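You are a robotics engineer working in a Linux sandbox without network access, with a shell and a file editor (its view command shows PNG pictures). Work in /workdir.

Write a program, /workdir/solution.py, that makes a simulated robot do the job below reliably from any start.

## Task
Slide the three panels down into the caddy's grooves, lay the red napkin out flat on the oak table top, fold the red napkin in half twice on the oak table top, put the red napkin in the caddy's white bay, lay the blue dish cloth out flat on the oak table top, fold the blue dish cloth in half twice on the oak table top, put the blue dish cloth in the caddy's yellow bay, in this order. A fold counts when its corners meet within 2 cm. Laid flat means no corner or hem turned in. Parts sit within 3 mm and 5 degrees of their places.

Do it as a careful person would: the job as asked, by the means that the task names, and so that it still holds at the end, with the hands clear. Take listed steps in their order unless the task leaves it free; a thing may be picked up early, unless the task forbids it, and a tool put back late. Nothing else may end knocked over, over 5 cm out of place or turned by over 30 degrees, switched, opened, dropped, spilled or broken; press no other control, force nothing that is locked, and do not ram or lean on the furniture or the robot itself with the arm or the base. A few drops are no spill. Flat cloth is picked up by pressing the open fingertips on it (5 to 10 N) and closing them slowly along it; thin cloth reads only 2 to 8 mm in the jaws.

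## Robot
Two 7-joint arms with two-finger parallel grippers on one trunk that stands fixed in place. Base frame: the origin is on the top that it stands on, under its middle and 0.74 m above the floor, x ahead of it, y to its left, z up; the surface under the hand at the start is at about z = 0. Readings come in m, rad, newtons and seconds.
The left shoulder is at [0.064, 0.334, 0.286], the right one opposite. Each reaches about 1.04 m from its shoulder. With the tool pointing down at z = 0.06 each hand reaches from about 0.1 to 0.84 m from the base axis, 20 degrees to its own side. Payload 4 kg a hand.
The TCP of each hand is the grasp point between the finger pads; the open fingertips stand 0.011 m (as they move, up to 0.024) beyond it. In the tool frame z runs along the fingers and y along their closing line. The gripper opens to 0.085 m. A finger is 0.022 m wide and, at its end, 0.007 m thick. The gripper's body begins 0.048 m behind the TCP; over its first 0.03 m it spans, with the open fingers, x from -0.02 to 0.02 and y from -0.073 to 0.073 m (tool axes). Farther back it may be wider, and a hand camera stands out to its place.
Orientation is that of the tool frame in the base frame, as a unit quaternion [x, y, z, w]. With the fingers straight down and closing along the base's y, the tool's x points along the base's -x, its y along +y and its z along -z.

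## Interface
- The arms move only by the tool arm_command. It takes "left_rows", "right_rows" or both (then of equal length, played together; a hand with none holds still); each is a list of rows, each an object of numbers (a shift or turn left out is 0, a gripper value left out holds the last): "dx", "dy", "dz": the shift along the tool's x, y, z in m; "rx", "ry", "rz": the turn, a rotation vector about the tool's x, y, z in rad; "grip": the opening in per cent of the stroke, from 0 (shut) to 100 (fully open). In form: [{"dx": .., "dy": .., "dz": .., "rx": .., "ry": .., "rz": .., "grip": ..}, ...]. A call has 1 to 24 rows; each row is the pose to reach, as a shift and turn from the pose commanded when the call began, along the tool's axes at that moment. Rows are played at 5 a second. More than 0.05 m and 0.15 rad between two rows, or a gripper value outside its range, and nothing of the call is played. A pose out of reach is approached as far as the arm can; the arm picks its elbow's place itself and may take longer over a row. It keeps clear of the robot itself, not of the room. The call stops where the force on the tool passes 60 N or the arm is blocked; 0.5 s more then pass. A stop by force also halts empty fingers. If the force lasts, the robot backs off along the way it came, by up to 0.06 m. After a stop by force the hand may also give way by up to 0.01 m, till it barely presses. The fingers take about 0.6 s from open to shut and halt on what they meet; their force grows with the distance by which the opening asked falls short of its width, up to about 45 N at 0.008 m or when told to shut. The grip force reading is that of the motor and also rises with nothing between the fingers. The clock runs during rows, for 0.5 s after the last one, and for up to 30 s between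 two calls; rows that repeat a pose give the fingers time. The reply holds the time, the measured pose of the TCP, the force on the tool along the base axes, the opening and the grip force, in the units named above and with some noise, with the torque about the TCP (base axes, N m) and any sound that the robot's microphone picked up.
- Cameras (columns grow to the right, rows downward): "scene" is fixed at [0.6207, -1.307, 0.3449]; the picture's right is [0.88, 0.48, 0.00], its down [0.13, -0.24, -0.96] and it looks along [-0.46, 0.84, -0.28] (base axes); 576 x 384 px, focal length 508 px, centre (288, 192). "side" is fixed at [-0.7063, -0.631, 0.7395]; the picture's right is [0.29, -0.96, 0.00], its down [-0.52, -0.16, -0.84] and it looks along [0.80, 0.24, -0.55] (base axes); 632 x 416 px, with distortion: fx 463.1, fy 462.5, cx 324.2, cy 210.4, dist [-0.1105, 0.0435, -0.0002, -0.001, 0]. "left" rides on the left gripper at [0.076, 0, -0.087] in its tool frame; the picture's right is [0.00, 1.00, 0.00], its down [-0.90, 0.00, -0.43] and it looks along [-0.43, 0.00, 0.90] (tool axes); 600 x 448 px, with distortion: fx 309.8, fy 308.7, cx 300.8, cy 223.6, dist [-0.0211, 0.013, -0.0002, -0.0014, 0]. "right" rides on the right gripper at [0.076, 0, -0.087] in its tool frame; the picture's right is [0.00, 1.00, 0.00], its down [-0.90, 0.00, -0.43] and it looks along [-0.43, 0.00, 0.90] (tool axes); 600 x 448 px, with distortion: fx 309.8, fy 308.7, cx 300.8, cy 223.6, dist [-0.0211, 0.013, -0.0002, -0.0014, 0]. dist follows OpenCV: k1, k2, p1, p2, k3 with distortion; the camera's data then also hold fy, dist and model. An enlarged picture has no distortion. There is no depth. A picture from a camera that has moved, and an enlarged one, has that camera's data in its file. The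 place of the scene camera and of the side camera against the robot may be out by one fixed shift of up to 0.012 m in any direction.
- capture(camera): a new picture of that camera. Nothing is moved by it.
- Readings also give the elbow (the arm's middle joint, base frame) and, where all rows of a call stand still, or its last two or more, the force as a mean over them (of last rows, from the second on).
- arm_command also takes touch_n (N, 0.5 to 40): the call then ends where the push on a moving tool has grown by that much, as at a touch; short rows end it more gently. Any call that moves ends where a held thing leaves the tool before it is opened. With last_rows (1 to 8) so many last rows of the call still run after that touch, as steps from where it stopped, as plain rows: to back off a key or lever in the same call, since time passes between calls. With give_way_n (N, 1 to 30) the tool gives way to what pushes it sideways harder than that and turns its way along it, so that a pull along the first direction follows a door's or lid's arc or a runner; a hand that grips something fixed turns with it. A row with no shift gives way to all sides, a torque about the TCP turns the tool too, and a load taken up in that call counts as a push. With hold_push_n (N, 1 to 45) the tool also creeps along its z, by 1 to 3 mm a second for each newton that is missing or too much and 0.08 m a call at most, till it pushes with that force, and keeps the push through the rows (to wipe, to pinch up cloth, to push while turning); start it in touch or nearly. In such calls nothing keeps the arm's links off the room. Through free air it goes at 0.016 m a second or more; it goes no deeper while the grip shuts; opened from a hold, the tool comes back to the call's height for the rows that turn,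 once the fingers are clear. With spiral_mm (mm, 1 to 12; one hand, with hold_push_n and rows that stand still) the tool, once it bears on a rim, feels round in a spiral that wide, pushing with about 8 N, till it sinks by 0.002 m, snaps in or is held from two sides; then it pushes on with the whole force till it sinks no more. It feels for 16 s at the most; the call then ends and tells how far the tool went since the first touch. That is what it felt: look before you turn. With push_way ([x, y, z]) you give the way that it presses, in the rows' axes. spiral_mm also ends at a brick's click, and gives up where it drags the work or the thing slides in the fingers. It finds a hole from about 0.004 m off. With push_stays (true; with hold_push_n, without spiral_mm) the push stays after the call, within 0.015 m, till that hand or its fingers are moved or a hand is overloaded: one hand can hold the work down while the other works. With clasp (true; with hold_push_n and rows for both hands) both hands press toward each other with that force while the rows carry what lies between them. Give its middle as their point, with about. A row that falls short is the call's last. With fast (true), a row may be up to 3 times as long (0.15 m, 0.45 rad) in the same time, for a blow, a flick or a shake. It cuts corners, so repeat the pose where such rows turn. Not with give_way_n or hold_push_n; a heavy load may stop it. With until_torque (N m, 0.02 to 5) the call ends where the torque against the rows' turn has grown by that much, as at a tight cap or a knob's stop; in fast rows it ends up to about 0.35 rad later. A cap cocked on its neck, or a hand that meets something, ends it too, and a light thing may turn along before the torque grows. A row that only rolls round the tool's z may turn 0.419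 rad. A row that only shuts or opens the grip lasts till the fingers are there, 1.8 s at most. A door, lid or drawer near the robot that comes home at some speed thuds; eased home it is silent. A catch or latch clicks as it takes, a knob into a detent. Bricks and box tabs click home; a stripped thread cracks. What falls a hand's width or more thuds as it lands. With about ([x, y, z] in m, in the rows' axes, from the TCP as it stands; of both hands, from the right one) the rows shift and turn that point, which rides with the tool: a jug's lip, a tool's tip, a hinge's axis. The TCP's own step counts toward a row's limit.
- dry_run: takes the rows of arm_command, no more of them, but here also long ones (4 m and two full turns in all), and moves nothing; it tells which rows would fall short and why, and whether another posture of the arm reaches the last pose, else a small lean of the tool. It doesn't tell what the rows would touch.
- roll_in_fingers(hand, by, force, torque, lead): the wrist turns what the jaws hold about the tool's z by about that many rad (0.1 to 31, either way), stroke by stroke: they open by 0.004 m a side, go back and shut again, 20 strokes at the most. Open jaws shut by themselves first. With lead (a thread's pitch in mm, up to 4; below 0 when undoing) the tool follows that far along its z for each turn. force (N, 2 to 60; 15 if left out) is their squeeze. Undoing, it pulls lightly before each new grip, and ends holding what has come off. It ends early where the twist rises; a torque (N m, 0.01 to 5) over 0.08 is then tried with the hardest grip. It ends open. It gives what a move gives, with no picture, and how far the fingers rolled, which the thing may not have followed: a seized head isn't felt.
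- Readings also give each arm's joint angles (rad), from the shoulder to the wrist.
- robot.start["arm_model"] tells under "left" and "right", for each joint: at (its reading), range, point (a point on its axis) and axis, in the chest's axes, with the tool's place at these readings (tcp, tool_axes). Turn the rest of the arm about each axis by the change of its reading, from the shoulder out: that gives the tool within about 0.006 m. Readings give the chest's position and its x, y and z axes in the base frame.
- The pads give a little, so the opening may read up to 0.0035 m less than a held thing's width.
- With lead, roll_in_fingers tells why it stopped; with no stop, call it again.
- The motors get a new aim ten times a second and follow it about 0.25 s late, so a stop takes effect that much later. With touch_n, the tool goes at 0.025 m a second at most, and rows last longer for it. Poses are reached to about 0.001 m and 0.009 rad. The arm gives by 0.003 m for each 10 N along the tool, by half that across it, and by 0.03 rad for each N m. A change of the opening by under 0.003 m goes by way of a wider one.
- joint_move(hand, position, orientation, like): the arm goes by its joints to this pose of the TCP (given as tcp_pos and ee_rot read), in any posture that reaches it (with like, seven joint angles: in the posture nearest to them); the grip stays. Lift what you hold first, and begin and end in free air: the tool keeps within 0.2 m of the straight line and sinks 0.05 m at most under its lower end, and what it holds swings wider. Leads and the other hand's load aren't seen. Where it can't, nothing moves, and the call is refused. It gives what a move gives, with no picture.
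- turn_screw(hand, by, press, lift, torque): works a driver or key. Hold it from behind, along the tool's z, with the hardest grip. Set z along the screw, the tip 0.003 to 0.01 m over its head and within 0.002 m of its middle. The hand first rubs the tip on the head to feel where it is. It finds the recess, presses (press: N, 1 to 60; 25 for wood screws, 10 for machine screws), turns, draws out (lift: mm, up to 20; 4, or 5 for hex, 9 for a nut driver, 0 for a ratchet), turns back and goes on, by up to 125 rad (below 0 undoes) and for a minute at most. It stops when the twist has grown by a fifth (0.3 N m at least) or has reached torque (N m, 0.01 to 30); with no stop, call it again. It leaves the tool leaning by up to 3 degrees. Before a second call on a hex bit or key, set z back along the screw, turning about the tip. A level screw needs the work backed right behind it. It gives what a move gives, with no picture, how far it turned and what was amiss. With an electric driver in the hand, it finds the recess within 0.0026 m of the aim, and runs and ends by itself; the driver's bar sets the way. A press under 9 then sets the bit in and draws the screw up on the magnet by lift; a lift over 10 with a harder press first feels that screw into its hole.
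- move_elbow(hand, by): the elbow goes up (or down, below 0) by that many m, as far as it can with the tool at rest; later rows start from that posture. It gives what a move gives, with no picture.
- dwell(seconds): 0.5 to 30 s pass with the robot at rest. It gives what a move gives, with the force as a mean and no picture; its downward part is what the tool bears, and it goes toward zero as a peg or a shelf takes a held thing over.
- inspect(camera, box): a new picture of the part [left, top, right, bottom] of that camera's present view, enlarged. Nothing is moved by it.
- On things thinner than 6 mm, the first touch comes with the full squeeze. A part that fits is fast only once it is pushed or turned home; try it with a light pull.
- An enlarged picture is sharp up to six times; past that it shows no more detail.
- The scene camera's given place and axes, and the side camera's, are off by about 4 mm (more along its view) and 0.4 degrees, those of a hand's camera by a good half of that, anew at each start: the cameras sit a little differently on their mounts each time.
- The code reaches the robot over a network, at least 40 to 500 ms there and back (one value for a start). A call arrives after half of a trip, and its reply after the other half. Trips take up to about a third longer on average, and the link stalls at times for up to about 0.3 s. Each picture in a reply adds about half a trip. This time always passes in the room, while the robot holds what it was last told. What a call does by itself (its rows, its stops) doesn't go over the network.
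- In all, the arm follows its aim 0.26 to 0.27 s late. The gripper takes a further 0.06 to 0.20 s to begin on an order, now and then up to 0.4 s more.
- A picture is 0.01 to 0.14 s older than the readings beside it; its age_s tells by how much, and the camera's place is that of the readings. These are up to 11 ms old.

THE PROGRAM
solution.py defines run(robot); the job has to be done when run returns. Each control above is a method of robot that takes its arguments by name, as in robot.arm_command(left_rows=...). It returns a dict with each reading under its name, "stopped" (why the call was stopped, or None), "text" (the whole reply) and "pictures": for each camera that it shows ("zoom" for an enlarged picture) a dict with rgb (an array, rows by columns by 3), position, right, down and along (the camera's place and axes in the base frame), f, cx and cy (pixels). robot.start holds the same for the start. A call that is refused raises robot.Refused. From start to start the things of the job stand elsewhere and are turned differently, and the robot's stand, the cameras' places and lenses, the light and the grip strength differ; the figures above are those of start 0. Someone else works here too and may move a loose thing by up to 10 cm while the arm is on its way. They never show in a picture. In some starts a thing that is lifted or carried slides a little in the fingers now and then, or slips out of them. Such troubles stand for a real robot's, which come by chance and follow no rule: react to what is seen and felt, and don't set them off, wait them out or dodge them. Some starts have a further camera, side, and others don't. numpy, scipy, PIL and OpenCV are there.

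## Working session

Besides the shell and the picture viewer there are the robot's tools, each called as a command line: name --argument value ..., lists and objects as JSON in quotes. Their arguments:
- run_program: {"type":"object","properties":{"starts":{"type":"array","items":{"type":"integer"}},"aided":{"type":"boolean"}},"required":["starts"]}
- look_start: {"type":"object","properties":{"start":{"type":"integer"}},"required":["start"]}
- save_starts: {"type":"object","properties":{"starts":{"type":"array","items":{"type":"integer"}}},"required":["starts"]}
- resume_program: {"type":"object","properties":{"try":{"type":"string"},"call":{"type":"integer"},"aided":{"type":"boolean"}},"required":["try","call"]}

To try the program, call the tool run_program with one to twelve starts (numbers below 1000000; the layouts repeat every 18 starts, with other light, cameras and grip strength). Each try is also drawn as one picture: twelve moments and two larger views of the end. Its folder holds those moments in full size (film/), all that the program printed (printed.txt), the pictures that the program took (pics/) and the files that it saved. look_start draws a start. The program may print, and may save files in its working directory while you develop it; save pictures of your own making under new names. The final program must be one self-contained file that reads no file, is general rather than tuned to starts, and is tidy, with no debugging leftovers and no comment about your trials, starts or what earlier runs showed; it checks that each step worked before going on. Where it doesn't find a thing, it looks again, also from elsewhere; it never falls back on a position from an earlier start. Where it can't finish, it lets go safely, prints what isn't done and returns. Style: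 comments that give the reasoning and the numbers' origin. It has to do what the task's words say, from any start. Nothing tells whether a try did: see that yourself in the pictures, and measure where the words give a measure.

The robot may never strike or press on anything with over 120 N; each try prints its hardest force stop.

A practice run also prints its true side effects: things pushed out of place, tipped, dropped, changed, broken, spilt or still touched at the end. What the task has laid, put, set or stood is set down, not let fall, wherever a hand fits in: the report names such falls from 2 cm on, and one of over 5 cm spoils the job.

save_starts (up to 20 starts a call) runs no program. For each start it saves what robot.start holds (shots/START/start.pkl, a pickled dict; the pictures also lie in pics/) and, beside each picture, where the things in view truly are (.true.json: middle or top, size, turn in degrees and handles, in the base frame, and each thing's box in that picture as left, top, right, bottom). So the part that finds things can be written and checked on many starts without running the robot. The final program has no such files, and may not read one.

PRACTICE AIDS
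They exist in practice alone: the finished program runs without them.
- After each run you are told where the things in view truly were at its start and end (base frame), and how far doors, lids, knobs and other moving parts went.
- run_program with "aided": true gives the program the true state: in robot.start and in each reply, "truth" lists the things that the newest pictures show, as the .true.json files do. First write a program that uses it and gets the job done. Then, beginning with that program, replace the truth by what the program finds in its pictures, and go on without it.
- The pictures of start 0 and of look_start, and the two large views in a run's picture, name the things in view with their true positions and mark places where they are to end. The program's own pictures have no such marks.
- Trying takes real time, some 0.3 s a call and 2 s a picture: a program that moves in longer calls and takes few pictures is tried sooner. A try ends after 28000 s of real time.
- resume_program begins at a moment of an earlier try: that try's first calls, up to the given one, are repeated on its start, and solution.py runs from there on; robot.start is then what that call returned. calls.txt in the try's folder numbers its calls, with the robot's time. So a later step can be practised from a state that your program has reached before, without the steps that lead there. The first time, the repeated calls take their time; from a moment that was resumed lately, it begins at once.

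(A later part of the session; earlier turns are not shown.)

```bash
cd /workdir; cat src/e_cloth.py
```

```text
# ---------------------------------------------------------------------------------------------
# Cloth
# ---------------------------------------------------------------------------------------------

CLOTH = 0.275                    # a cloth's side, measured in pictures
TAUT = 2
PINCH = 0.05                     # the opening from which a pinch starts
CORNER_PINCH, INSET = 0.04, 0.017      # that at a corner, and how far in from the tip; a wider one jams on the bunch it gathers
TABLE = ((0.41, 0.0), (0.37, 0.25), (0.35, -0.8), (0.45, -0.42), (0.15, -0.6), (0.15, 0.0), (0.1, -0.85))      # views of all of it


def turned_in(quad):
    """The corners that do not lie out. Bowed hems leave true corners up to 9 mm short of the fitted ones."""
    return np.flatnonzero((quad.missing > 0.011) | (quad.missing > 0.006) & (quad.blunt > 0.014))


def neat_folds(cloth):
    """0 for a cloth that lies flat, 1 or 2 if it is neatly halved that often, else None."""
    quad = cloth.quad()
    if quad is None:
        return None
    short, long = np.sort(quad.sides).reshape(2, 2)
    if short.min() > CLOTH - 0.01 and quad.bulge < 0.005 and not len(turned_in(quad)):
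        return 0
    # Corners 20 mm apart would make the folded cloth 10 mm wider.
    if short.max() < CLOTH / 2 + 0.012 and short.min() > CLOTH / 2 - 0.015 and quad.bulge < 0.008 and np.abs(quad.missing).max() < 0.012:
        return 1 if long.min() > CLOTH - 0.012 else 2 if long.max() < CLOTH / 2 + 0.018 else None
    return None


class ClothJob:
    """Lays one cloth flat, folds it twice and puts it away."""

    def __init__(self, arms, panels, colour):
        self.arms, self.panels, self.colour = arms, panels, colour
        self.place = WORK            # where the cloth should be
        self.folds = -1              # the folds seen since it last lay flat; -1 till then
        self.let_go_at, self.strokes = [], []
        self.widest, self.stalls, self.lifts, self.was_wide = 0.0, 0, 0, False
        self.dice = np.random.default_rng(0)

    # Looking

    def view(self, xy):
        far = abs(xy[1]) > 0.5
        picture = self.arms.look_down('left' if xy[1] > 0.15 else 'right', xy, 0.5 if far else 0.6, np.pi / 2 if far else np.pi)
        cloth = Cloth(TopView(picture, xy, 0.27), self.colour)
        cloth.name = keep(picture, self.colour + DEV.pop('tag', '')); draw(cloth)  #DEV
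        return cloth

    def look(self):
        """The cloth from above: where it should be, else anywhere on the table."""
        for xy in (self.place, *TABLE):
            cloth = self.view(np.array(xy))
            if xy is self.place and self.let_go_at and (not cloth.area or cloth.cut_off):
                for hand in filter(self.hooked, HANDS):
                    self.unhook(hand)
                    raise Trouble('the cloth hung on a finger')
                cloth = self.view(xy)
            for _ in range(2):
                if cloth.area and cloth.cut_off:
                    cloth = self.view(cloth.centre)
            if cloth.area:
                return cloth
        raise GiveUp('it is not to be seen')

    def hooked(self, hand):
        """Whether the dye shows just beyond the fingers, against two parts of the table 0.45 m apart."""
        for yaw in (0.6 * np.pi, 1.4 * np.pi):
            self.arms.travel({**PARKED, hand: PARKED[hand].but(z=0.36, yaw=yaw, gap=0.025)})
            picture = self.arms.picture(hand, [200, 170, 400, 320])
            show(picture, 'hook'); say('hook share', hand, dye_mask(picture['rgb'], picture['oak'], self.colour).mean())  #DEV
            if dye_mask(picture['rgb'], picture['oak'], self.colour).mean() < 0.02:
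                return False
        return True

    def unhook(self, hand):
        """Now and then the cloth stays caught on a fingertip. The other hand holds it down, and the finger backs out of it."""
        arms, other, side = self.arms, OTHER[hand], SIDE[hand] * Y
        caught = fingertips(WORK + 0.07 * side, 0.04, np.pi + SIDE[hand] * np.pi / 2, 0.7 * side, 0.025)
        pin = fingertips(WORK, 0, np.pi - SIDE[hand] * np.pi / 2, gap=0.01)
        arms.travel({hand: caught.but(shift=-0.2 * side, rise=0.2), other: ASIDE[other]})
        arms.move({hand: caught}, step=0.03)
        arms.move({other: [pin.but(shift=-0.1 * side, z=CRUISE), pin.but(rise=0.04)]})
        self.touch_down({other: pin})
        arms.move({other: [arms.pose(other)] * 5}, hold_push_n=25, push_stays=True)
        peek(arms, at(WORK + 0.03 * side, 0.03), 0.12, 'zpin')  #DEV
        for pull in (10, 10, 10, 10):
            stuck = arms.move({hand: arms.pose(hand).but(p=caught.p - 0.09 * caught.R[:, 2])}, step=0.004, touch_n=pull)
            state(arms, 'pulled %s' % stuck); show(arms.picture(hand, [200, 170, 400, 320]), 'zpull')  #DEV
            if not stuck:
                break
            now = arms.pose(hand)
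            arms.move({hand: [now.but(yaw=now.yaw + turn) for turn in (0.7, -0.7, 0)]})
            state(arms, 'rolled')  #DEV
        else:
            arms.move({hand: caught})      # slack, so that nothing snaps back
        self.let_go(HANDS)

    # Taking hold and letting go

    def touch_down(self, poses):
        """From free air down to the table, gently for the last centimetre."""
        self.arms.move({h: p.but(rise=0.011) for h, p in poses.items()}, step=0.02)
        self.arms.move({h: p.but(rise=-0.012) for h, p in poses.items()}, step=0.004, touch_n=3)

    def shut(self, poses, rise=0.0, **options):
        """Shuts the jaws slowly from the poses' openings, with the fingertips kept at their height."""
        now = self.arms.poses()
        self.arms.move({h: [fingertips(self.arms.tips(h), self.arms.tips(h)[2] + rise, now[h].yaw, now[h].lean, p.gap * f)
                            for f in (1, 1, 0.86, 0.72, 0.58, 0.44, 0.3, 0, 0)] for h, p in poses.items()}, **options)
        state(self.arms, 'pinched')  #DEV
        if any(self.arms.width(hand) < EMPTY for hand in poses):
            raise Trouble('a pinch missed')

    def pinch(self, poses):
        """Presses the open fingertips on the cloth and shuts them along it."""
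        self.touch_down(poses)
        self.shut(poses, hold_push_n=7)

    def pinch_corners(self, poses):
        """Jaws that stay over 4 mm apart have jammed on a bunch, which would slip or lie down crumpled. They take it anew, higher up."""
        arms = self.arms
        self.pinch(poses)
        thick = {hand: arms.pose(hand) for hand in poses if arms.width(hand) > 0.004}
        if thick:
            arms.move({h: [fingertips(arms.tips(h), arms.tips(h)[2] + rise, now.yaw, gap=gap)
                           for gap, rise in ((0.014, 0.001), (0.014, 0.003), (0.014, 0.005), (0.0, 0.005), (0.0, 0.005))] for h, now in thick.items()})
            state(arms, 'pinched')  #DEV
            if any(arms.width(hand) < EMPTY for hand in poses):
                raise Trouble('a pinch missed')

    def hover(self, poses, height=0.04):
        """Takes the hands over their poses; a hand without one goes no farther aside than it must."""
        poses = {hand: pose.but(rise=height) for hand, pose in poses.items()}
        aside = {hand: stand_aside(hand, self.arms.pose(hand).yaw) for hand in HANDS}
        near = {hand: pose.but(xy=PARKED[hand].p) for hand, pose in aside.items()}
        self.arms.travel({**(near if clearance({**near, **poses}) > 0.06 else aside), **poses})

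    def let_go(self, hands, gap=0.03):
        now = self.arms.poses()
        self.let_go_at = [now[hand].p[:2] for hand in hands]
        self.arms.move({h: [now[h].but(gap=gap * f, rise=0.002 * k) for k, f in enumerate((0.4, 0.7, 1, 1))]
                        + [now[h].but(z=max(now[h].p[2], CRUISE), gap=gap)] for h in hands})

    def free_hands(self):
        """After trouble: a cloth that still hangs from a hand is laid on the work place."""
        keeps = [hand for hand in self.arms.holding() if self.arms.pose(hand).p[2] > 0.07][:1]
        opens = [hand for hand in HANDS if hand not in keeps and self.arms.width(hand) < 0.02]
        if opens:
            self.let_go(opens)
        for hand in keeps:
            self.trail(hand)
        self.arms.park()

    # Laying flat

    def trail(self, hand):
        """Draws the cloth that hangs from one hand across the work place, which shakes out the heap."""
        yaw, side = np.clip(self.arms.pose(hand).yaw, 0.4 * np.pi, 1.55 * np.pi), SIDE[hand] * Y
        self.arms.travel({hand: Pose(at(WORK + 0.2 * side, 0.4), yaw), OTHER[hand]: stand_aside(OTHER[hand], self.arms.pose(OTHER[hand]).yaw)})
        self.arms.move({hand: Pose(at(WORK - 0.18 * side, 0.032), yaw)}, step=0.035)
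        self.let_go([hand], PINCH)

    def pinch_at(self, hand, xy, closing):
        """The pinch at xy, on the table or a bay's floor, if the hand reaches it clear of caddy, panels and stand."""
        around = [self.panels.caddy, self.panels.stand] + self.panels.known()
        ground = min(self.panels.caddy.height(xy), FLOOR)
        for lean in np.outer((0, 0.25, 0.45), unit(xy - BASE[hand])):
            for yaw in sorted(yaws_for(hand, xy, closing, lean), key=lambda yaw: abs(yaw - np.pi)):
                pose = fingertips(xy, ground, yaw, lean, PINCH)
                body = pose.p + gripper_points(PINCH + 0.01) @ pose.R.T
                heights = np.max([thing.height(body[:, :2]) for thing in around if thing], 0)
                if abs(unit(lean) @ closing) < 0.3 and not (heights > np.maximum(body[:, 2], ground)).any():
                    return pose
        return None

    def drag_out(self, cloth):
        """Takes the cloth by a corner, or else anywhere, and trails it over the work place.

        The tip that hung lowest, and so lies farthest from where the cloth was let go, is a true corner."""
        # With both fingers on the cloth, a pinch takes the top layer alone; that undoes a fold.
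        inset = 0.021 + 0.013 * (bool(self.let_go_at) and self.dice.random() < 0.5)
        spots = [(tip.quality + (12 * min(norm(tip.p - p) for p in self.let_go_at) + 0.3 * self.dice.random() if self.let_go_at else
                                 8 * cloth.view.sample(cloth.depth, tip.p + 0.06 * tip.inward) + 0.1 * self.dice.random()),
                  tip.p + inset * tip.inward, tip.inward) for tip in cloth.tips()]
        spots += [(cloth.view.sample(cloth.depth, xy) - 1, xy, direction(self.dice.uniform(0, np.pi)))
                  for xy in self.dice.choice(cloth.points, 200)]
        hands = sorted(HANDS, key=lambda hand: norm(cloth.centre - BASE[hand]))
        grips = ((hand, self.pinch_at(hand, xy, closing)) for _, xy, closing in sorted(spots, key=lambda spot: -spot[0]) for hand in hands)
        hand, grip = next((pair for pair in grips if pair[1]), (None, None))
        if grip is None:
            raise GiveUp('it lies out of reach')
        draw(cloth, [(grip.p[:2], perp(direction(grip.yaw)), PINCH)], 'drag')  #DEV
        self.hover({hand: grip})
        self.pinch({hand: grip})
        self.place = WORK
        if self.panels.caddy.height(grip.p[:2]) and self.arms.move({hand: grip.but(z=0.12, gap=None)}, touch_n=6):
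            self.let_go([hand])
            raise Trouble('the cloth is caught in the caddy')
        way = [grip.but(z=0.13, gap=None)]
        if grip.p[1] < self.panels.caddy.xy[1] - BEAM:      # round the caddy's far end, so that it neither snags nor can fall in
            lane = max(0.52, self.panels.caddy.xy[0] + 0.34)
            yaw = np.clip(grip.yaw, 0.4 * np.pi, 1.55 * np.pi)
            way += [Pose([lane - 0.09, -0.76, 0.28], yaw), Pose([lane, -0.6, 0.33], yaw), Pose([lane, -0.35, 0.38], yaw)]
        self.arms.move({hand: way})
        self.trail(hand)

    def corner_pairs(self, cloth):
        """Pairs of tips, best first: a hem's length apart, with all the cloth to one side of them."""
        tips, pairs = cloth.tips(), []
        # What the fingers just held is often still bunched; what hung free has opened. Chance gets out of ruts.
        scores = [0.5 * tip.quality - 0.15 * any(norm(tip.p - p) < 0.06 for p in self.let_go_at)
                  + min(0.03 * self.lifts, 0.2) * self.dice.random() for tip in tips]
        for (a, first), (b, second) in combinations(zip(tips, scores), 2):
            length = norm(a.p - b.p) / CLOTH
            aside = (cloth.points - a.p) @ perp(unit(a.p - b.p))
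            astride = min((aside > 0.01).mean(), (aside < -0.01).mean())
            if 0.5 < length < 1.3:
                pairs.append((min(length, 0.95) - 4 * max(0, length - 1.04) - 2.5 * astride + first + second, a, b))
        return [pair[1:] for pair in sorted(pairs, key=lambda pair: -pair[0])]

    @staticmethod
    def lifting_rows(grips, body, flip):
        """Up from two pinches to where the cloth hangs free, turning the line between the hands to y.

        `body` is the side, +x or -x, to which the cloth would then lie from the hands."""
        middle, half = (grips['left'].p + grips['right'].p)[:2] / 2, (grips['left'].p - grips['right'].p)[:2] / 2
        turn = wrap(np.pi / 2 - heading(half))
        start, count = WORK + (-body if flip else body) * 0.18 * X, int(max(9 + 4 * flip, abs(turn) / 0.1 + 4))
        ways, twist = {}, 0.0
        for hand, grip in grips.items():
            ranges = np.array([yaw_range(hand, Pose(at(WORK + (x, 0.12 * SIDE[hand]), 0), 0)) for x in (-0.18, 0.18)])
            wanted = grip.yaw + turn + flip * body * SIDE[hand] * np.pi / 2      # the corners must point to the new side
            yaw = np.clip(wanted, ranges[:, 0].max(), ranges[:, 1].min())
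            ways[hand], twist = [], twist + abs(yaw - wanted)
            for i in range(1, count + 1):
                done = max(0, (i - 3) / (count - 3))
                xy = middle + (start - middle) * i / count + SIDE[hand] * 0.96 * turned(half, turn * done)
                ways[hand].append(Pose(at(xy, TIP + 0.32 * min(1, i / 8)), grip.yaw + (yaw - grip.yaw) * done))
        return ways, abs(turn), twist

    def plan_lift(self, cloth, a, b, flip):
        """The cheapest way to take two tips in two hands, as (grips, rows), or None."""
        plans = []
        for left, right in ((a, b), (b, a)):
            body = -np.sign((cloth.centre - left.p) @ perp(left.p - right.p))
            choices = [[fingertips(tip.p + INSET * tip.inward, 0, yaw, gap=CORNER_PINCH)
                        for yaw in yaws_for(hand, tip.p + INSET * tip.inward, tip.inward)] for hand, tip in zip(HANDS, (left, right))]
            for pair in product(*choices):
                grips = dict(zip(HANDS, pair))
                ways, turn, twist = self.lifting_rows(grips, body, flip)
                if turn < 2.1 and all(reachable(h, pose, 0.1) for h in HANDS for pose in ways[h][2::3]):
                    stages = [grips, {h: grips[h].but(z=CRUISE) for h in HANDS}] + [{h: ways[h][i] for h in HANDS} for i in (3, 6, -1)]
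                    room = min(map(clearance, stages))
                    plans += [(0.5 * turn + 2 * twist + 20 * max(0, 0.05 - room), grips, ways)] * int(room > 0.015)
< truncated lines 257-283 >
...ap
        out. To 'draw', it starts on the cloth next to the tip and pulls the last bend straight."""
        if stroke != 'draw':
            reach = 2 * missing + 0.026
            last = min(reach - 0.006, 0.083)
            steps = [(gap, 0.002) for gap in np.linspace(0.012, last, int(last / 0.006) - 1)] + [(last, 0.0)]
        else:
            reach = min(missing + 0.052, 0.09)
            first = reach - missing - 0.012
            steps = [(gap, 0.0005) for gap in np.linspace(first, min(first + missing, 0.083), int(missing / 0.004) + 2)]
        pin, plans = corner + (reach + 0.0035) * inward, []      # a fingertip's middle is 3.5 mm from its pad
        for hand in HANDS:
            for yaw in yaws_for(hand, pin, inward):
                way = [fingertips(pin - (gap / 2 + 0.0035) * inward, (gap / 2 + 0.007) * high / (gap + 0.007), yaw,
                                  high / (gap + 0.007) * inward, gap) for gap, high in steps]
                now = self.arms.pose(hand)
                if all(reachable(hand, pose) for pose in way):
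                    plans.append((abs(yaw - now.yaw) + 10 * norm(now.p[:2] - pin) - 10 * SIDE[hand] * (pin - WORK)[1], hand, way))
        if not plans:
            raise Trouble('the corner is out of reach')
        _, hand, way = min(plans, key=lambda plan: plan[0])
        self.hover({hand: way[0]})
        self.touch_down({hand: way[0]})
        rise = self.arms.pose(hand).p[2] - way[0].p[2]
        self.arms.move({hand: [pose.but(rise=rise) for pose in way[:1] + way + way[-1:] * 2]}, hold_push_n=5)
        self.arms.move({hand: [self.arms.pose(hand).but(rise=rise) for rise in (0.01, 0.055)]}, step=0.03)

    @staticmethod
    def faults(quad, stroke):
        """Where that stroke is due: for each place the hem's true position, the way in, and how much is missing."""
        if stroke != 'hems':
            return [(quad.corners[i], quad.inward[i], quad.missing[i]) for i in turned_in(quad)]
        # The outline doesn't tell which of two opposite hems is turned in, and a stroke at the wrong one does no harm.
        faults = []
        for i, share in product(range(4), (0.5, 0.07, 0.93)):
            short = CLOTH - (1 - share) * quad.sides[i - 1] - share * quad.sides[(i + 1) % 4]
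            inward = perp(unit(quad.edges[i]))
            faults += [(quad.corners[i] + share * quad.edges[i] - short * inward, inward, short)] * int(short > 0.016)
        return faults

    def flatten(self, cloth):
        """One step toward flat. The corners that were held end tucked under; flipped, they curl up and can be ironed out."""
        quad, strokes, self.strokes = cloth.quad(), self.strokes, []
        wide = quad is not None and cloth.area > 0.8 * CLOTH ** 2 and quad.sides.min() > 0.225 and quad.missing.max() < 0.05
        for k, stroke in enumerate(strokes if wide else []):
            if self.faults(quad, stroke):
                DEV['tag'] = stroke  #DEV
                for fault in self.faults(quad, stroke):
                    self.iron(*fault, stroke)
                self.strokes = strokes[k + 1:]
                return
        self.stalls = 0 if wide or cloth.area > self.widest + 0.004 else self.stalls + 1
        self.widest = cloth.area if wide or self.stalls == 2 else max(self.widest, cloth.area)
        if norm(cloth.centre - WORK) > 0.2 or self.stalls == 2:
            DEV['tag'] = 'drag'  #DEV
            self.drag_out(cloth)
            self.widest = 0.0
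        else:
            flip = bool(wide and (cloth.area > 0.88 * CLOTH ** 2 or self.was_wide))
            DEV['tag'] = 'flip' if flip else 'spread'  #DEV
            self.spread(cloth, flip)
            self.strokes = ['hems', 'plough', 'draw', 'plough', 'draw'] * flip
        self.was_wide = wide

    # Folding

    @staticmethod
    def plan_fold(quad, line, insets, splay, way):
        """Both hands on the fold line, that far in from its two ends, and their path: (merit, grips, lifts, lays) or None.

        Close together, the hands must splay, that is lean apart."""
        line, breadth, length = quad.axis(line)
        top, offsets = length / 2 + 0.025, {1: breadth / 2 - insets[0], -1: breadth / 2 - insets[1]}
        plans = []
        for end in (1, -1):      # the end that the left hand takes
            out = {h: end * SIDE[h] * line for h in HANDS}
            arm = {h: offsets[end * SIDE[h]] * out[h] for h in HANDS}
            for yaws in product(*(yaws_for(h, quad.centre + arm[h], perp(line), splay * out[h]) for h in HANDS)):
                yaw = dict(zip(HANDS, yaws))

                def hands(centre, z, turn=0.0, lean=UPRIGHT, gap=None):
                    slack = 0.001 * bool(splay and z)      # the tent has drawn the fold line tight
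                    return {h: fingertips(centre + turned(arm[h] - slack * out[h], turn), z, yaw[h] + turn,
                                          splay * turned(out[h], turn) + lean, gap) for h in HANDS}
                grips, start = hands(quad.centre, 0, gap=PINCH), WORK - 0.13 * way
                turn = wrap(heading(way) - heading(perp(line)), np.pi)
                lifts = [hands(quad.centre + f * (start - quad.centre), top, f * turn) for f in np.linspace(0, 1, 7)]
                lays = [hands(start + x * way, z, turn, lean * way) for x, z, lean in ((0.01, top - 0.03, 0), (0.14, 0.019, 0.5), (0.17, 0.013, 0.5))]
                stages = [grips] + lifts[::3] + lays
                room = min(map(clearance, stages))
                if room > 0.012 and all(reachable(h, stage[h]) for stage in stages for h in HANDS):
                    margin = min(ease(h, stage[h]) for stage in stages for h in HANDS)
                    plans.append((min(room, 0.04) + min(margin, 0.06) - 0.015 * abs(turn), grips, lifts, lays))
        return max(plans, key=lambda plan: plan[0], default=None)

    def pinch_both_layers(self, grips, first):
        """A pinch takes the top layer alone, except at the first fold, where the two are one.

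        So the hand there goes first and raises a tent. The other shuts round the tent's ridge without pressing."""
        arms, second = self.arms, OTHER[first]
        out = unit((grips[first].p - grips[second].p)[:2])
        foot = grips[second].p + finger_length(PINCH) * grips[second].R[:, 2]
        around = fingertips(foot, 0, grips[second].yaw, grips[second].lean - 0.25 * out, 0.06)
        self.hover({first: grips[first], second: around})
        arms.move({first: grips[first].but(rise=0.011), second: around.but(rise=0.014)}, step=0.02)
        self.pinch({first: grips[first]})
        span = norm((arms.tips(first) - foot)[:2])
        arms.move({first: [fingertips(foot[:2] + np.sqrt(span ** 2 - z ** 2) * out, z, grips[first].yaw, grips[first].lean)
                           for z in (0.017, 0.034, 0.05)]}, step=0.01)
        arms.move({second: around.but(rise=0.0022 + 0.011 * np.sin(norm(around.lean)))}, step=0.01)      # the fingers' low edges 2 mm up
        self.shut({second: around})

    def fold(self, cloth):
        """Lifts the cloth by its fold line, so that the halves hang even, and lays it down trailing.

        The first fold comes to lie on the left and the second on the far side, so the hands work side by side after it."""
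        arms, quad, way = self.arms, cloth.quad(), X if self.folds else Y
        plans = [self.plan_fold(quad, Y, (0.018, 0.042), 0.26, way)] if self.folds else \
            [self.plan_fold(quad, line, (0.022, 0.022), 0.0, way) for line in (X, Y)]
        plan = max(filter(None, plans), key=lambda plan: plan[0], default=None)
        if plan is None:
            self.folds = -1
            return self.spread(cloth, False)
        _, grips, lifts, lays = plan
        draw(cloth, [(g.p[:2], perp(direction(g.yaw)), PINCH) for g in grips.values()])  #DEV
        if self.folds:
            self.pinch_both_layers(grips, 'left')
        else:
            self.hover(grips)
            self.pinch(grips)
        arms.move({h: [stage[h] for stage in lifts] for h in HANDS}, step=0.03)
        state(arms, 'lifted'); peek(arms, (arms.tips('left') + arms.tips('right')) / 2 - [0, 0, 0.06], 0.17, 'zhang')  #DEV
        arms.move({h: [stage[h] for stage in lays] for h in HANDS}, step=0.02)
        # Opened a little, the rear finger tips the pinched ridge forward on its way out.
        arms.move({h: [pose.but(gap=0.013), pose.but(gap=0.021), pose.but(shift=0.035 * way, rise=0.03),
                       pose.but(shift=0.035 * way, z=CRUISE, lean=lifts[-1][h].lean)] for h, pose in lays[-1].items()}, step=0.02)
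        self.let_go_at = [WORK + 0.07 * (Y + self.folds * X)]

    # Putting away

    def take_folded(self, cloth):
        """Leaves all four layers clamped in the right hand, at the middle of the second fold.

        No finger gets under cloth that lies flat, so the left hand first raises that fold by the end where all layers meet."""
        arms, quad = self.arms, cloth.quad()
        i = np.argmax(quad.edges @ Y)
        along, side = unit(quad.edges[i]), -perp(unit(quad.edges[i]))
        spots = {'left': quad.corners[i] + quad.edges[i] - 0.016 * along - 0.019 * side,
                 'right': quad.corners[i] + quad.edges[i] / 2 - 0.004 * along - 0.002 * side}
        # The wrists lean apart, and the cameras face away from each other.
        grips = {h: fingertips(spots[h], 0, heading(along) + np.pi * (h == 'left'), 0.33 * SIDE[h] * along, gap) for h, gap in zip(HANDS, (PINCH, 0.06))}
        if not all(reachable(h, grips[h]) for h in HANDS) or clearance(grips) < 0.012:
            self.folds = -1
            raise Trouble('the folded cloth lies out of reach')
        draw(cloth, [(spots[h], side, grips[h].gap) for h in HANDS])  #DEV
        self.hover(grips, 0.05)
        self.pinch({'left': grips['left']})
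        arms.move({'left': arms.pose('left').but(rise=0.04, shift=0.006 * side)}, step=0.01)
        arms.move({'right': grips['right'].but(rise=0.009)}, step=0.01)
        self.shut({'right': grips['right']})
        arms.move({'right': arms.pose('right').but(rise=0.025)}, step=0.01)
        left = arms.pose('left')
        arms.move({'left': [left.but(gap=0.015), left.but(gap=0.025), left.but(shift=0.05 * along, rise=0.03),
                            left.but(shift=0.16 * along, z=CRUISE)]}, step=0.02)
        arms.move({'right': arms.pose('right').but(z=0.22, lean=-0.15 * along)}, step=0.025)      # the lean at which the fold hangs level

    def put_away(self, cloth):
        """Carries the folded cloth to its bay and lays it in, trailing."""
        arms = self.arms

        def bay_pose(x, z):
            """Across the caddy and away from the arm's base, with the wrist tipped that way.

            The grip is 15 mm off the fold's middle, toward the camera."""
            yaw = wrap(self.panels.caddy.yaw, np.pi)
            way, front = -perp(direction(yaw)), -direction(yaw)
            return fingertips(self.panels.caddy.bay(self.colour) + x * way + 0.015 * front, FLOOR + z, yaw, 0.42 * way + 0.15 * front)

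        self.take_folded(cloth)
        peek(arms, arms.pose('right').p - [0, 0, 0.07], 0.13, 'zcarry')  #DEV
        arms.travel({'right': bay_pose(-0.08, 0.2), 'left': PARKED['left']})
        arms.move({'right': [bay_pose(-0.08, 0.2)] * 2})
        picture = arms.picture('right')
        show(picture, 'zhover', True); say('hover', self.panels.caddy.edge_points(picture, 4)[3])  #DEV
        if self.panels.caddy.edge_points(picture, 4)[3] < 0.3:
            self.panels.look_at_caddy()
            arms.travel({'right': bay_pose(-0.08, 0.2)})
        self.place = self.panels.caddy.bay(self.colour)
        # The hem hangs 105 to 125 mm below the fingertips. It lands next to the wall with the hand
        # already under way, so that no corner is tucked; the hand then comes down at 45 degrees.
        path = ((-0.08, 0.14), (-0.07, 0.118), (0.026, 0.025), (0.04, 0.014))
        arms.move({'right': [bay_pose(x, z) for x, z in path]}, step=0.015)
        state(arms, 'in bay')  #DEV
        arms.move({'right': [bay_pose(*path[-1]).but(gap=gap) for gap in (0.015, 0.028, 0.028)] + [bay_pose(0.06, z) for z in (0.04, 0.15)]}, step=0.02)

    def is_put_away(self):
        """True if all the dye lies inside the bay, in a patch of the folded cloth's size."""
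        caddy, bay = self.panels.caddy, self.panels.caddy.bay(self.colour)
        picture = self.arms.look_down('right', bay, 0.5, np.pi / 2)
        view = TopView(picture, bay, 0.2, FLOOR + 0.005)
        dye = opened(view.redrawn(dye_mask(picture['rgb'], picture['oak'], self.colour)), 2)
        cv2.imwrite(keep(picture, self.colour + 'bay'), view.rgb[:, :, ::-1])  #DEV
        peek(self.arms, at(bay, FLOOR), 0.13, 'zbay', 'right')  #DEV
        if dye.sum() * view.scale ** 2 < 0.008:
            return False
        points = view.place(np.argwhere(dye)[:, ::-1]) - bay
        extent = max(np.abs(points @ caddy.along).max(), np.abs(points @ perp(caddy.along)).max())
        sides = cv2.minAreaRect(points.astype(np.float32))[1]
        say('BAY extent %.0f sides %.0f %.0f' % (1e3 * extent, 1e3 * sides[0], 1e3 * sides[1]), 'middle', f3(points.mean(0)))  #DEV
        return extent < 0.103 and CLOTH / 2 - 0.018 < min(sides) and max(sides) < CLOTH / 2 + 0.02

    def advance(self):
        """Looks, and takes the step that is due. Each fold counts only if the one before was seen to be neat."""
        if self.place is not WORK and self.is_put_away():
            return True
        cloth = self.look()
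        folds = neat_folds(cloth)
        self.folds, spoilt = (folds, False) if folds is not None and folds <= self.folds + 1 else (-1, self.folds >= 0)
        report(cloth, self); dev_guard()  #DEV
        if 'fold' in cloth.name: peek(self.arms, at(cloth.centre - 0.05 * Y, 0), 0.13 if cloth.area < 0.03 else 0.19, 'zlow')  #DEV
        if spoilt and cloth.area < 0.7 * CLOTH ** 2:      # lifted by two corners, it would stay folded
            DEV['tag'] = 'drag'  #DEV
            self.drag_out(cloth)
        elif self.folds < 0:
            self.flatten(cloth)
        elif self.folds < 2:
            DEV['tag'] = 'fold%d' % (self.folds + 1)  #DEV
            self.fold(cloth)
            if self.folds == 1:
                self.panels.look_at_caddy()      # it is loose, and may have shifted since it was last seen
        else:
            self.put_away(cloth)
        return False

    def run(self):
        upset = False
        for _ in range(150):
            try:
                if upset:
                    self.free_hands()
                upset = False
                if self.advance():
                    return
            except Trouble as trouble:
                say('TROUBLE', trouble); state(self.arms); dev_guard(trouble)  #DEV
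                upset = True
        raise GiveUp('it has not come to lie in its bay, neatly folded')
```

```bash
cd /workdir; sed -n 255,286p src/e_cloth.py; echo ------; cat src/f_main.py; echo ------; cat src/a_core.py
```

```text
                    room = min(map(clearance, stages))
                    plans += [(0.5 * turn + 2 * twist + 20 * max(0, 0.05 - room), grips, ways)] * int(room > 0.015)
        return min(plans, key=lambda plan: plan[0])[1:] if plans else None

    def spread(self, cloth, flip):
        """Lifts the cloth by two corners, draws the hem taut and lays it down trailing, with `flip` on its other face."""
        arms, self.lifts = self.arms, self.lifts + 1
        plan = next(filter(None, (self.plan_lift(cloth, a, b, flip) for a, b in self.corner_pairs(cloth)[:4])), None)
        if plan is None:
            return self.drag_out(cloth)
        grips, ways = plan
        draw(cloth, [(g.p[:2], perp(direction(g.yaw)), PINCH) for g in grips.values()], 'flip' * flip)  #DEV
        self.hover(grips)
        self.pinch_corners(grips)
        self.place, start = WORK, ways['left'][-1].p[0]
        arms.move(ways, step=0.048)
        if not arms.move({h: ways[h][-1].but(xy=(start, WORK[1] + SIDE[h] * 0.17)) for h in HANDS}, step=0.004, touch_n=TAUT):
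            raise Trouble('a corner has slipped')
        state(arms, 'taut')  #DEV
        now, way = arms.poses(), np.sign(WORK[0] - start)
        half = (now['left'].p[1] - now['right'].p[1]) / 2 - 0.003
        path = ((-0.18, 0.285), (0.075, 0.025), (0.105, 0.02), (0.115, 0.007))      # 45 degrees down, so it rolls out without slack
        arms.move({h: [fingertips(WORK + (way * x, SIDE[h] * half), z, now[h].yaw) for x, z in path] for h in HANDS}, step=0.03)
        self.let_go(HANDS)

    def iron(self, corner, inward, missing, stroke):
        """One finger pins the cloth on its diagonal while the other opens toward the corner.

        To 'plough', it starts behind a flap that lies on top and skims 2 mm high, which turns the flap
        out. To 'draw', it starts on the cloth next to the tip and pulls the last bend straight."""
        if stroke != 'draw':
            reach = 2 * missing + 0.026
------
# ---------------------------------------------------------------------------------------------
# The job
# ---------------------------------------------------------------------------------------------

def run(robot):
    arms = Arms(robot)
    panels = PanelJob(arms)
    napkin, dish_cloth = ClothJob(arms, panels, 'red'), ClothJob(arms, panels, 'blue')
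    steps = [('sliding the panels into the grooves', panels),
             ('laying out, folding and putting away the red napkin', napkin),
             ('laying out, folding and putting away the blue dish cloth', dish_cloth),
             ('making sure that the red napkin still lies folded in its bay', napkin)]
    try:
        while steps:
            steps[0][1].run()
            say('PANELS DONE' if len(steps) == 4 else 'STEP DONE')  #DEV
            steps.pop(0)
        print('The job is done.')
    except GiveUp as reason:
        print('Stopped, as %s. Not done: %s.' % (reason, '; '.join(name for name, _ in steps)))
    try:
        if steps:
            steps[0][1].free_hands()
        arms.park()
    except Trouble as trouble:
        print('The hands are not parked: %s.' % trouble)
------
import re
from itertools import combinations, product

import cv2
import numpy as np
from scipy.optimize import least_squares, minimize
from scipy.spatial.transform import Rotation

# ---------------------------------------------------------------------------------------------
# Geometry. Metres, radians and newtons, in the base frame.
# ---------------------------------------------------------------------------------------------

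HANDS = ('left', 'right')
OTHER = {'left': 'right', 'right': 'left'}
SIDE = {'left': 1, 'right': -1}
BASE = {'left': np.array([0.06, 0.33]), 'right': np.array([0.06, -0.33])}    # the arms' first axes
SHOULDER_Z, UPPER_ARM, FOREARM, HAND = 0.286, 0.42, 0.314, 0.31              # from the arm model
CAMERA = np.array([0.076, 0.0, -0.087])      # the hand camera in the tool frame
TIP = 0.025                                  # TCP height at which half-shut fingertips touch the table
STROKE = 0.085
EMPTY = 0.0005                               # shut jaws read up to 0.3 mm, one layer of cloth 0.7 mm
WALL_X = 0.70                                # a wall stands behind the table's far edge
CRUISE = 0.17                                # TCP height that clears everything on the table
UPRIGHT = np.zeros(2)
X, Y = np.array([1.0, 0.0]), np.array([0.0, 1.0])
WORK = np.array([0.41, 0.0])                 # the middle of the free oak that both hands reach


class Trouble(Exception):
    """A move did not go as planned; the step that asked for it lets go and looks again."""


class GiveUp(Exception):
    """A step has used up its attempts."""


def unit(v):
    v = np.asarray(v, float)
    return v / (np.linalg.norm(v) + 1e-12)


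def norm(v):
    return float(np.linalg.norm(v))


def perp(v):
    return np.array([-v[1], v[0]])


def heading(v):
    return float(np.arctan2(v[1], v[0]))


def direction(angle):
    return np.array([np.cos(angle), np.sin(angle)])


def wrap(angle, period=2 * np.pi):
    return (angle + period / 2) % period - period / 2


def turned(v, angle):
    return np.cos(angle) * np.asarray(v) + np.sin(angle) * perp(v)


def at(xy, z):
    return np.array([xy[0], xy[1], z], float)


class Pose:
    """A hand's pose: TCP, yaw, lean and jaw opening (None holds the last one).

    At yaw 0 the jaws close along y and the camera is on the -x side. The lean is a level vector
    that points the way the wrist is tipped; its length is the angle from the vertical."""

    def __init__(self, p, yaw, lean=UPRIGHT, gap=None):
        self.p, self.yaw, self.lean, self.gap = np.array(p, float), yaw, np.array(lean, float), gap

    @property
    def R(self):
        tip = Rotation.from_rotvec(at(perp(self.lean), 0)) * Rotation.from_rotvec([0, 0, self.yaw])
        return tip.as_matrix() @ np.diag([-1.0, 1.0, -1.0])

    @classmethod
    def from_axes(cls, p, R, gap=None):
        pose = cls(p, 0.0, unit(-R[:2, 2]) * np.arccos(np.clip(-R[2, 2], -1, 1)), gap)
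        return pose.but(yaw=-Rotation.from_matrix(pose.R.T @ R).as_rotvec()[2])

    def but(self, xy=None, z=None, shift=(0, 0), rise=0.0, **changes):
        p = at(self.p if xy is None else xy, self.p[2] if z is None else z) + at(shift, rise)
        return Pose(**{'p': p, 'yaw': self.yaw, 'lean': self.lean, 'gap': self.gap, **changes})

    def toward(self, other, f):
        return Pose(self.p + f * (other.p - self.p), self.yaw + f * (other.yaw - self.yaw),
                    self.lean + f * (other.lean - self.lean), other.gap)


def finger_length(gap):
    """How far the fingertips stand beyond the TCP: they swing on 57 mm links, back by 13 mm when open."""
    return 0.0245 - 0.057 * (1 - np.sqrt(1 - (gap / 0.114 - 0.09) ** 2))


def fingertips(xy, height, yaw, lean=UPRIGHT, gap=None):
    """The pose that puts the fingertips over xy, that high above the table."""
    pose = Pose(at(xy, height), yaw, lean, gap)
    return pose.but(p=pose.p - finger_length(gap or 0.0) * pose.R[:, 2])


def wrist(pose):
    return pose.p - HAND * pose.R[:, 2]


def elbow(hand, pose):
    """The arm carries its elbow up."""
    shoulder = at(BASE[hand], SHOULDER_Z)
    span, u = norm(wrist(pose) - shoulder), unit(wrist(pose) - shoulder)
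    along = np.clip((UPPER_ARM ** 2 - FOREARM ** 2 + span ** 2) / (2 * span), -UPPER_ARM, UPPER_ARM)
    return shoulder + along * u + np.sqrt(UPPER_ARM ** 2 - along ** 2) * unit([0, 0, 1] - u[2] * u)


def bearing(hand, pose):
    return heading(wrist(pose)[:2] - BASE[hand])


def yaw_range(hand, pose):
    """The last joint has one turn of travel, which ends where the camera faces the arm's base."""
    return bearing(hand, pose) + 0.17, bearing(hand, pose) + 2 * np.pi - 0.17


def joint_angles(hand, pose):
    """The posture with the elbow up, exact for a hand that leans in the arm's plane."""
    upper, fore = elbow(hand, pose) - at(BASE[hand], SHOULDER_Z), wrist(pose) - elbow(hand, pose)
    turn = bearing(hand, pose)
    bends = [np.arccos(np.clip(unit(a) @ unit(b), -1, 1)) for a, b in ((upper, fore), (fore, pose.R[:, 2]))]
    return [-SIDE[hand] * turn, np.arctan2(upper[:2] @ direction(turn), upper[2]), 0.0, bends[0], 0.0, bends[1],
            SIDE[hand] * (turn + np.pi - pose.yaw)]


def reachable(hand, pose, slack=0.0):
    """The elbow's range keeps the wrist 0.25 to 0.72 m from the shoulder, and the wrist bends by 2.04 rad at most."""
    low, high = yaw_range(hand, pose)
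    far = max(wrist(pose)[0] + 0.06, (pose.p + pose.R @ CAMERA)[0] + 0.04)
    near = min(norm(p[:2] - BASE[hand]) for p in (pose.p, wrist(pose)))
    span = norm(wrist(pose) - at(BASE[hand], SHOULDER_Z))
    return (0.26 < span < 0.71 and near > 0.13 and far < WALL_X and low - slack <= pose.yaw <= high + slack
            and joint_angles(hand, pose)[5] < 2.02)


def ease(hand, pose):
    """How far the wrist is from the end of its reach, and from where the arm starts to twist."""
    return min(0.71 - norm(wrist(pose) - at(BASE[hand], SHOULDER_Z)), norm(wrist(pose)[:2] - BASE[hand]) - 0.25)


def round_base(hand, a, b):
    """Waypoints from a to b. A wide swing keeps 0.4 m from the arm's base: nearer in, the arm twists its elbow aside."""
    turn = bearing(hand, b) - bearing(hand, a)
    way = []
    for f in (0.1, 0.3, 0.5, 0.7, 0.9):
        pose = a.toward(b, f)
        offset, least = wrist(pose)[:2] - BASE[hand], min(0.4, 0.45 * abs(turn)) * (1.0 if 0.2 < f < 0.8 else 0.85)
        way.append(pose if norm(offset) > least else pose.but(shift=least * direction(bearing(hand, a) + f * turn) - offset))
    return way + [b]


def yaws_for(hand, xy, closing, lean=UPRIGHT, z=TIP):
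    """The yaws at which the hand can stand at xy with its jaws closing along the given line."""
    yaws = heading(closing) + np.pi / 2 + np.pi * np.arange(-3, 4)
    return [yaw for yaw in yaws if reachable(hand, Pose(at(xy, z), yaw, lean))]


# Spheres (x, y, z, radius; tool frame) round fingers, knuckles, wrist and camera housing.
HAND_BALLS = np.array([
    [0, 0.03, -0.005, 0.02], [0, -0.03, -0.005, 0.02], [0, 0.047, -0.06, 0.027], [0, -0.047, -0.06, 0.027],
    [0, 0, -0.1, 0.045], [0, 0, -0.15, 0.047], [0, 0, -0.2, 0.047], [0, 0, -0.25, 0.047], [0, 0, -0.31, 0.06],
    [0.078, 0, -0.095, 0.04], [0.055, 0.028, -0.165, 0.027], [0.055, -0.028, -0.165, 0.027]])


def arm_balls(hand, pose):
    """Spheres along a whole arm."""
    w, e, shoulder = wrist(pose), elbow(hand, pose), at(BASE[hand], SHOULDER_Z)
    t = np.linspace(0, 1, 7)[1:, None]
    centres = np.vstack([pose.p + HAND_BALLS[:, :3] @ pose.R.T, w + (e - w) * t, e + (shoulder - e) * t])
    return centres, np.r_[HAND_BALLS[:, 3], [0.048] * 12]


def clearance(poses):
    """The least distance between the two arms. The robot's own guard leaves out the hand cameras."""
    (a, ra), (b, rb) = (arm_balls(hand, poses[hand]) for hand in HANDS)
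    return (np.linalg.norm(a[:, None] - b[None], axis=2) - ra[:, None] - rb[None]).min()


# ---------------------------------------------------------------------------------------------
# Moving the arms
# ---------------------------------------------------------------------------------------------

# Well inside the table's edges, so that whatever still hangs from a finger would land on the table.
PARKED = {'left': Pose([0.40, 0.24, 0.3], 1.25 * np.pi, gap=STROKE),
          'right': Pose([0.42, -0.3, 0.3], 0.75 * np.pi, gap=STROKE)}
ASIDE = {'left': PARKED['left'].but(xy=(0.38, 0.46)), 'right': PARKED['right'].but(xy=(0.42, -0.46))}      # out of the other arm's way


def stand_aside(hand, yaw):
    return ASIDE[hand].but(yaw=np.clip(yaw, *yaw_range(hand, ASIDE[hand])), gap=None)


def drawing_apart(poses):
    """Stages that take the hands from each other and toward their own sides, each the best of a few short steps."""
    def merit(stage):
        return min(clearance(stage), 0.08) + 0.25 * (stage['left'].p - stage['right'].p)[1]

    stages = [poses]
    while merit(stages[-1]) < 0.16 and len(stages) < 16:      # reached with 0.08 m of room and 0.32 m between the hands
        steps = [(hand, stages[-1][hand].but(shift=0.035 * direction(k * np.pi / 4))) for hand in HANDS for k in range(8)]
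        stages.append(max(({**stages[-1], hand: pose} for hand, pose in steps if reachable(hand, pose, np.pi)), key=merit, default=poses))
    return stages


def crossings(start, end):
    """Orders in which two hands can get from start to end: at once, in turn, or with one or both stepping aside."""
    aside, swung = ({h: stand_aside(h, poses[h].yaw) for h in HANDS} for poses in (start, end))
    yield [end]
    for first, second in OTHER.items():
        yield [{first: end[first], second: start[second]}, end]
        yield [{first: start[first], second: aside[second]}, {first: end[first], second: swung[second]}, end]
        yield [aside, swung, {first: end[first], second: swung[second]}, end]


class Arms:
    """Turns waypoints in the base frame into arm_command rows and keeps the latest readings."""

    def __init__(self, robot):
        self.robot, self.reading = robot, robot.start
        self.camera_error, self.oak = {}, {}

    def call(self, control, **arguments):
        try:
            reply = getattr(self.robot, control)(**arguments)
        except self.robot.Refused as refusal:
            raise Trouble('%s refused: %s' % (control, refusal))
        if 'left_tcp_pos' in reply:
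            self.reading = reply
        dev_call(self, control, reply)  #DEV
        return reply

    def width(self, hand):
        return self.reading[hand + '_gripper_width']

    def holding(self):
        return [hand for hand in HANDS if self.width(hand) > EMPTY and self.reading[hand + '_grip_force'] > 5]

    def force(self, hand):
        return np.array(self.reading.get(hand + '_mean force', self.reading[hand + '_ft_force']), float)

    def frame(self, hand):
        return np.array(self.reading[hand + '_tcp_pos'], float), Rotation.from_quat(self.reading[hand + '_ee_rot']).as_matrix()

    def pose(self, hand):
        pose = Pose.from_axes(*self.frame(hand))
        # The last joint's reading tells which of the yaws a full turn apart this one is.
        rough = bearing(hand, pose) + np.pi - SIDE[hand] * self.reading[hand + '_joint angles'][6]
        return pose.but(yaw=rough + wrap(pose.yaw - rough))

    def tips(self, hand):
        p, R = self.frame(hand)
        return p + finger_length(self.width(hand)) * R[:, 2]

    def poses(self):
        return {hand: self.pose(hand) for hand in HANDS}

    @staticmethod
    def rows_between(start, ways, step):
        """Cuts waypoints (a pose or a list for each hand) into rows within the 0.05 m, 0.15 rad limit."""
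        ways = {hand: way if isinstance(way, list) else [way] for hand, way in ways.items()}
        rows, now = [], start
        for k in range(max(map(len, ways.values()))):
            goal = {hand: way[min(k, len(way) - 1)] for hand, way in ways.items()}
            count = max(max(norm(g.p - now[h].p) / step, np.hypot(g.yaw - now[h].yaw, norm(g.lean - now[h].lean)) / 0.13)
                        for h, g in goal.items())
            count = max(1, int(np.ceil(count)))
            rows += [{h: now[h].toward(g, i / count) for h, g in goal.items()} for i in range(1, count + 1)]
            now = goal
        return rows

    def move(self, ways, step=0.04, **options):
        """Plays the waypoints at `step` metres a row (5 rows a second). Returns True if a touch ended it."""
        rows = self.rows_between(self.poses(), ways, step)
        if min(clearance({**self.poses(), **row}) for row in rows) < min(0.005, clearance(self.poses()) - 0.003):
            raise Trouble('the arms would meet')
        while rows:
            part = rows[:int(np.ceil(len(rows) / np.ceil(len(rows) / 24)))]
            holding = self.holding()
            commands = {hand + '_rows': [self.row(hand, row[hand]) for row in part] for hand in ways}
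            stopped = self.call('arm_command', **commands, **options)['stopped']
            off = max(norm(self.pose(hand).p - part[-1][hand].p) for hand in ways)
            if stopped and 'as much as was asked' in stopped:
                return True
            if stopped and 'left the tool' in stopped and set(holding) <= set(self.holding()):
                # A loop of cloth has only given way to fewer layers: go on from that row.
                rows = rows[int(re.search(r'\d+', stopped)[0]) - 1:]
                rows = self.rows_between(self.poses(), rows[0], step) + rows[1:]
            elif stopped or (off > (0.015 if len(part) == len(rows) else 0.05) and 'hold_push_n' not in options):
                raise Trouble(stopped or 'a hand fell short')
            else:
                rows = rows[len(part):]
        return False

    def row(self, hand, pose):
        p, R = self.frame(hand)
        values = np.r_[R.T @ (pose.p - p), Rotation.from_matrix(R.T @ pose.R).as_rotvec()]
        row = dict(zip(('dx', 'dy', 'dz', 'rx', 'ry', 'rz'), map(float, values)))
        if pose.gap is not None:
            row['grip'] = float(np.clip(100 * pose.gap / STROKE, 0, 100))
        return row

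    def travel(self, goals):
        """Takes the hands up, across and to their goals, in the shortest of the orders that keep the arms apart."""
        now = self.poses()
        up = {h: now[h].but(z=max(now[h].p[2], CRUISE)) for h in HANDS}
        over = {**up, **{h: g.but(z=max(g.p[2], CRUISE)) for h, g in goals.items()}}
        lift = [up] * any(now[h].p[2] < CRUISE - 0.005 for h in HANDS)
        sink = [{**over, **goals}] * any(g.p[2] < CRUISE for g in goals.values())
        room, options = min(0.03, min(map(clearance, [up, over] + sink)) - 0.003), []
        for parting in (lambda poses: [poses], drawing_apart):      # hands side by side part first, and come together last
            (*leaving, start), (*arriving, end) = parting(up), parting(over)
            for plan in crossings(start, end):
                stages = lift + (leaving + [start])[1:]
                for a, b in zip([start] + plan, plan):
                    swings = any(abs(bearing(h, b[h]) - bearing(h, a[h])) > 0.5 for h in HANDS)
                    stages += [dict(zip(HANDS, pair)) for pair in zip(*(round_base(h, a[h], b[h]) for h in HANDS))] if swings else [b]
                ways = {h: [stage[h] for stage in stages + arriving[::-1] + sink] for h in HANDS}
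                rows = self.rows_between(now, ways, 0.045)
                options.append((max(0.0, room - min(map(clearance, rows))), len(rows), ways))
                if len(plan) == 1 and not options[-1][0]:
                    break
            shortfall, _, ways = min(options, key=lambda option: option[:2])
            if not shortfall:
                break
        self.move(ways, step=0.045)

    def untwist(self, hand, pose):
        """The arm picks its elbow's place itself. If that has wandered aside, goes to the pose with the elbow up."""
        angles = self.reading[hand + '_joint angles']
        if abs(angles[2]) > 1.5 or norm(self.reading[hand + '_elbow'] - elbow(hand, self.pose(hand))) > 0.12:
            say('UNTWIST', hand, angles)  #DEV
            self.call('joint_move', hand=hand, position=pose.p.tolist(), orientation=Rotation.from_matrix(pose.R).as_quat().tolist(),
                      like=[float(angle) for angle in joint_angles(hand, pose)])
            say('UNTWISTED', self.reading[hand + '_joint angles'])  #DEV

    def park(self):
        """Takes the empty hands up and aside, also from a posture in which plain rows fall short."""
        try:
            self.travel({hand: PARKED[hand].but(gap=None) for hand in HANDS})
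        except Trouble as trouble:
            say('PARK', trouble)  #DEV
        for hand in HANDS:
            self.untwist(hand, PARKED[hand])

    def picture(self, camera, box=None):
        if box is None:
            picture = self.call('capture', camera=camera)['pictures'][camera]
        else:
            picture = self.call('inspect', camera=camera, box=[int(v) for v in box])['pictures']['zoom']
        # A camera's first picture is a wide one; a later close-up may show too little oak to go by.
        own = oak_tints(picture['rgb'])
        first = self.oak.setdefault(camera, own)
        oak = (first[0], first[1], max(first[2], own[2]))      # the exposure adapts from picture to picture
        return corrected({**picture, 'oak': oak}, self.camera_error.get(camera, np.zeros(6)))

    def look_down(self, hand, xy, height, yaw):
        """A picture from above xy, or as near to there as the arm gets. The frame's upper part is clear of the fingers."""
        gap = None if hand in self.holding() else STROKE
        views = (Pose(at(xy + pull * unit(PARKED[hand].p[:2] - xy), height), yaw + turn, 0.2 * direction(yaw + turn), gap)
                 for pull in np.arange(0, 0.6, 0.02) for turn in np.pi * np.array([0, 1, -1, 0.5, -0.5]))
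        pose = next(pose for pose in (view.but(p=view.p - view.R @ CAMERA) for view in views) if reachable(hand, pose))
        self.travel({hand: pose, OTHER[hand]: PARKED[OTHER[hand]]})
        self.untwist(hand, pose)
        self.untwist(OTHER[hand], PARKED[OTHER[hand]])
        self.move({hand: pose})      # one row at rest, so that picture and readings agree
        return self.picture(hand, [122, 0, 478, 266])

    def bear(self, hand, way, push, step=0.04):
        """Plays the waypoints while the tool keeps up that push straight down."""
        self.move({hand: way}, step, hold_push_n=push, push_way=(-self.frame(hand)[1][2]).tolist())
```

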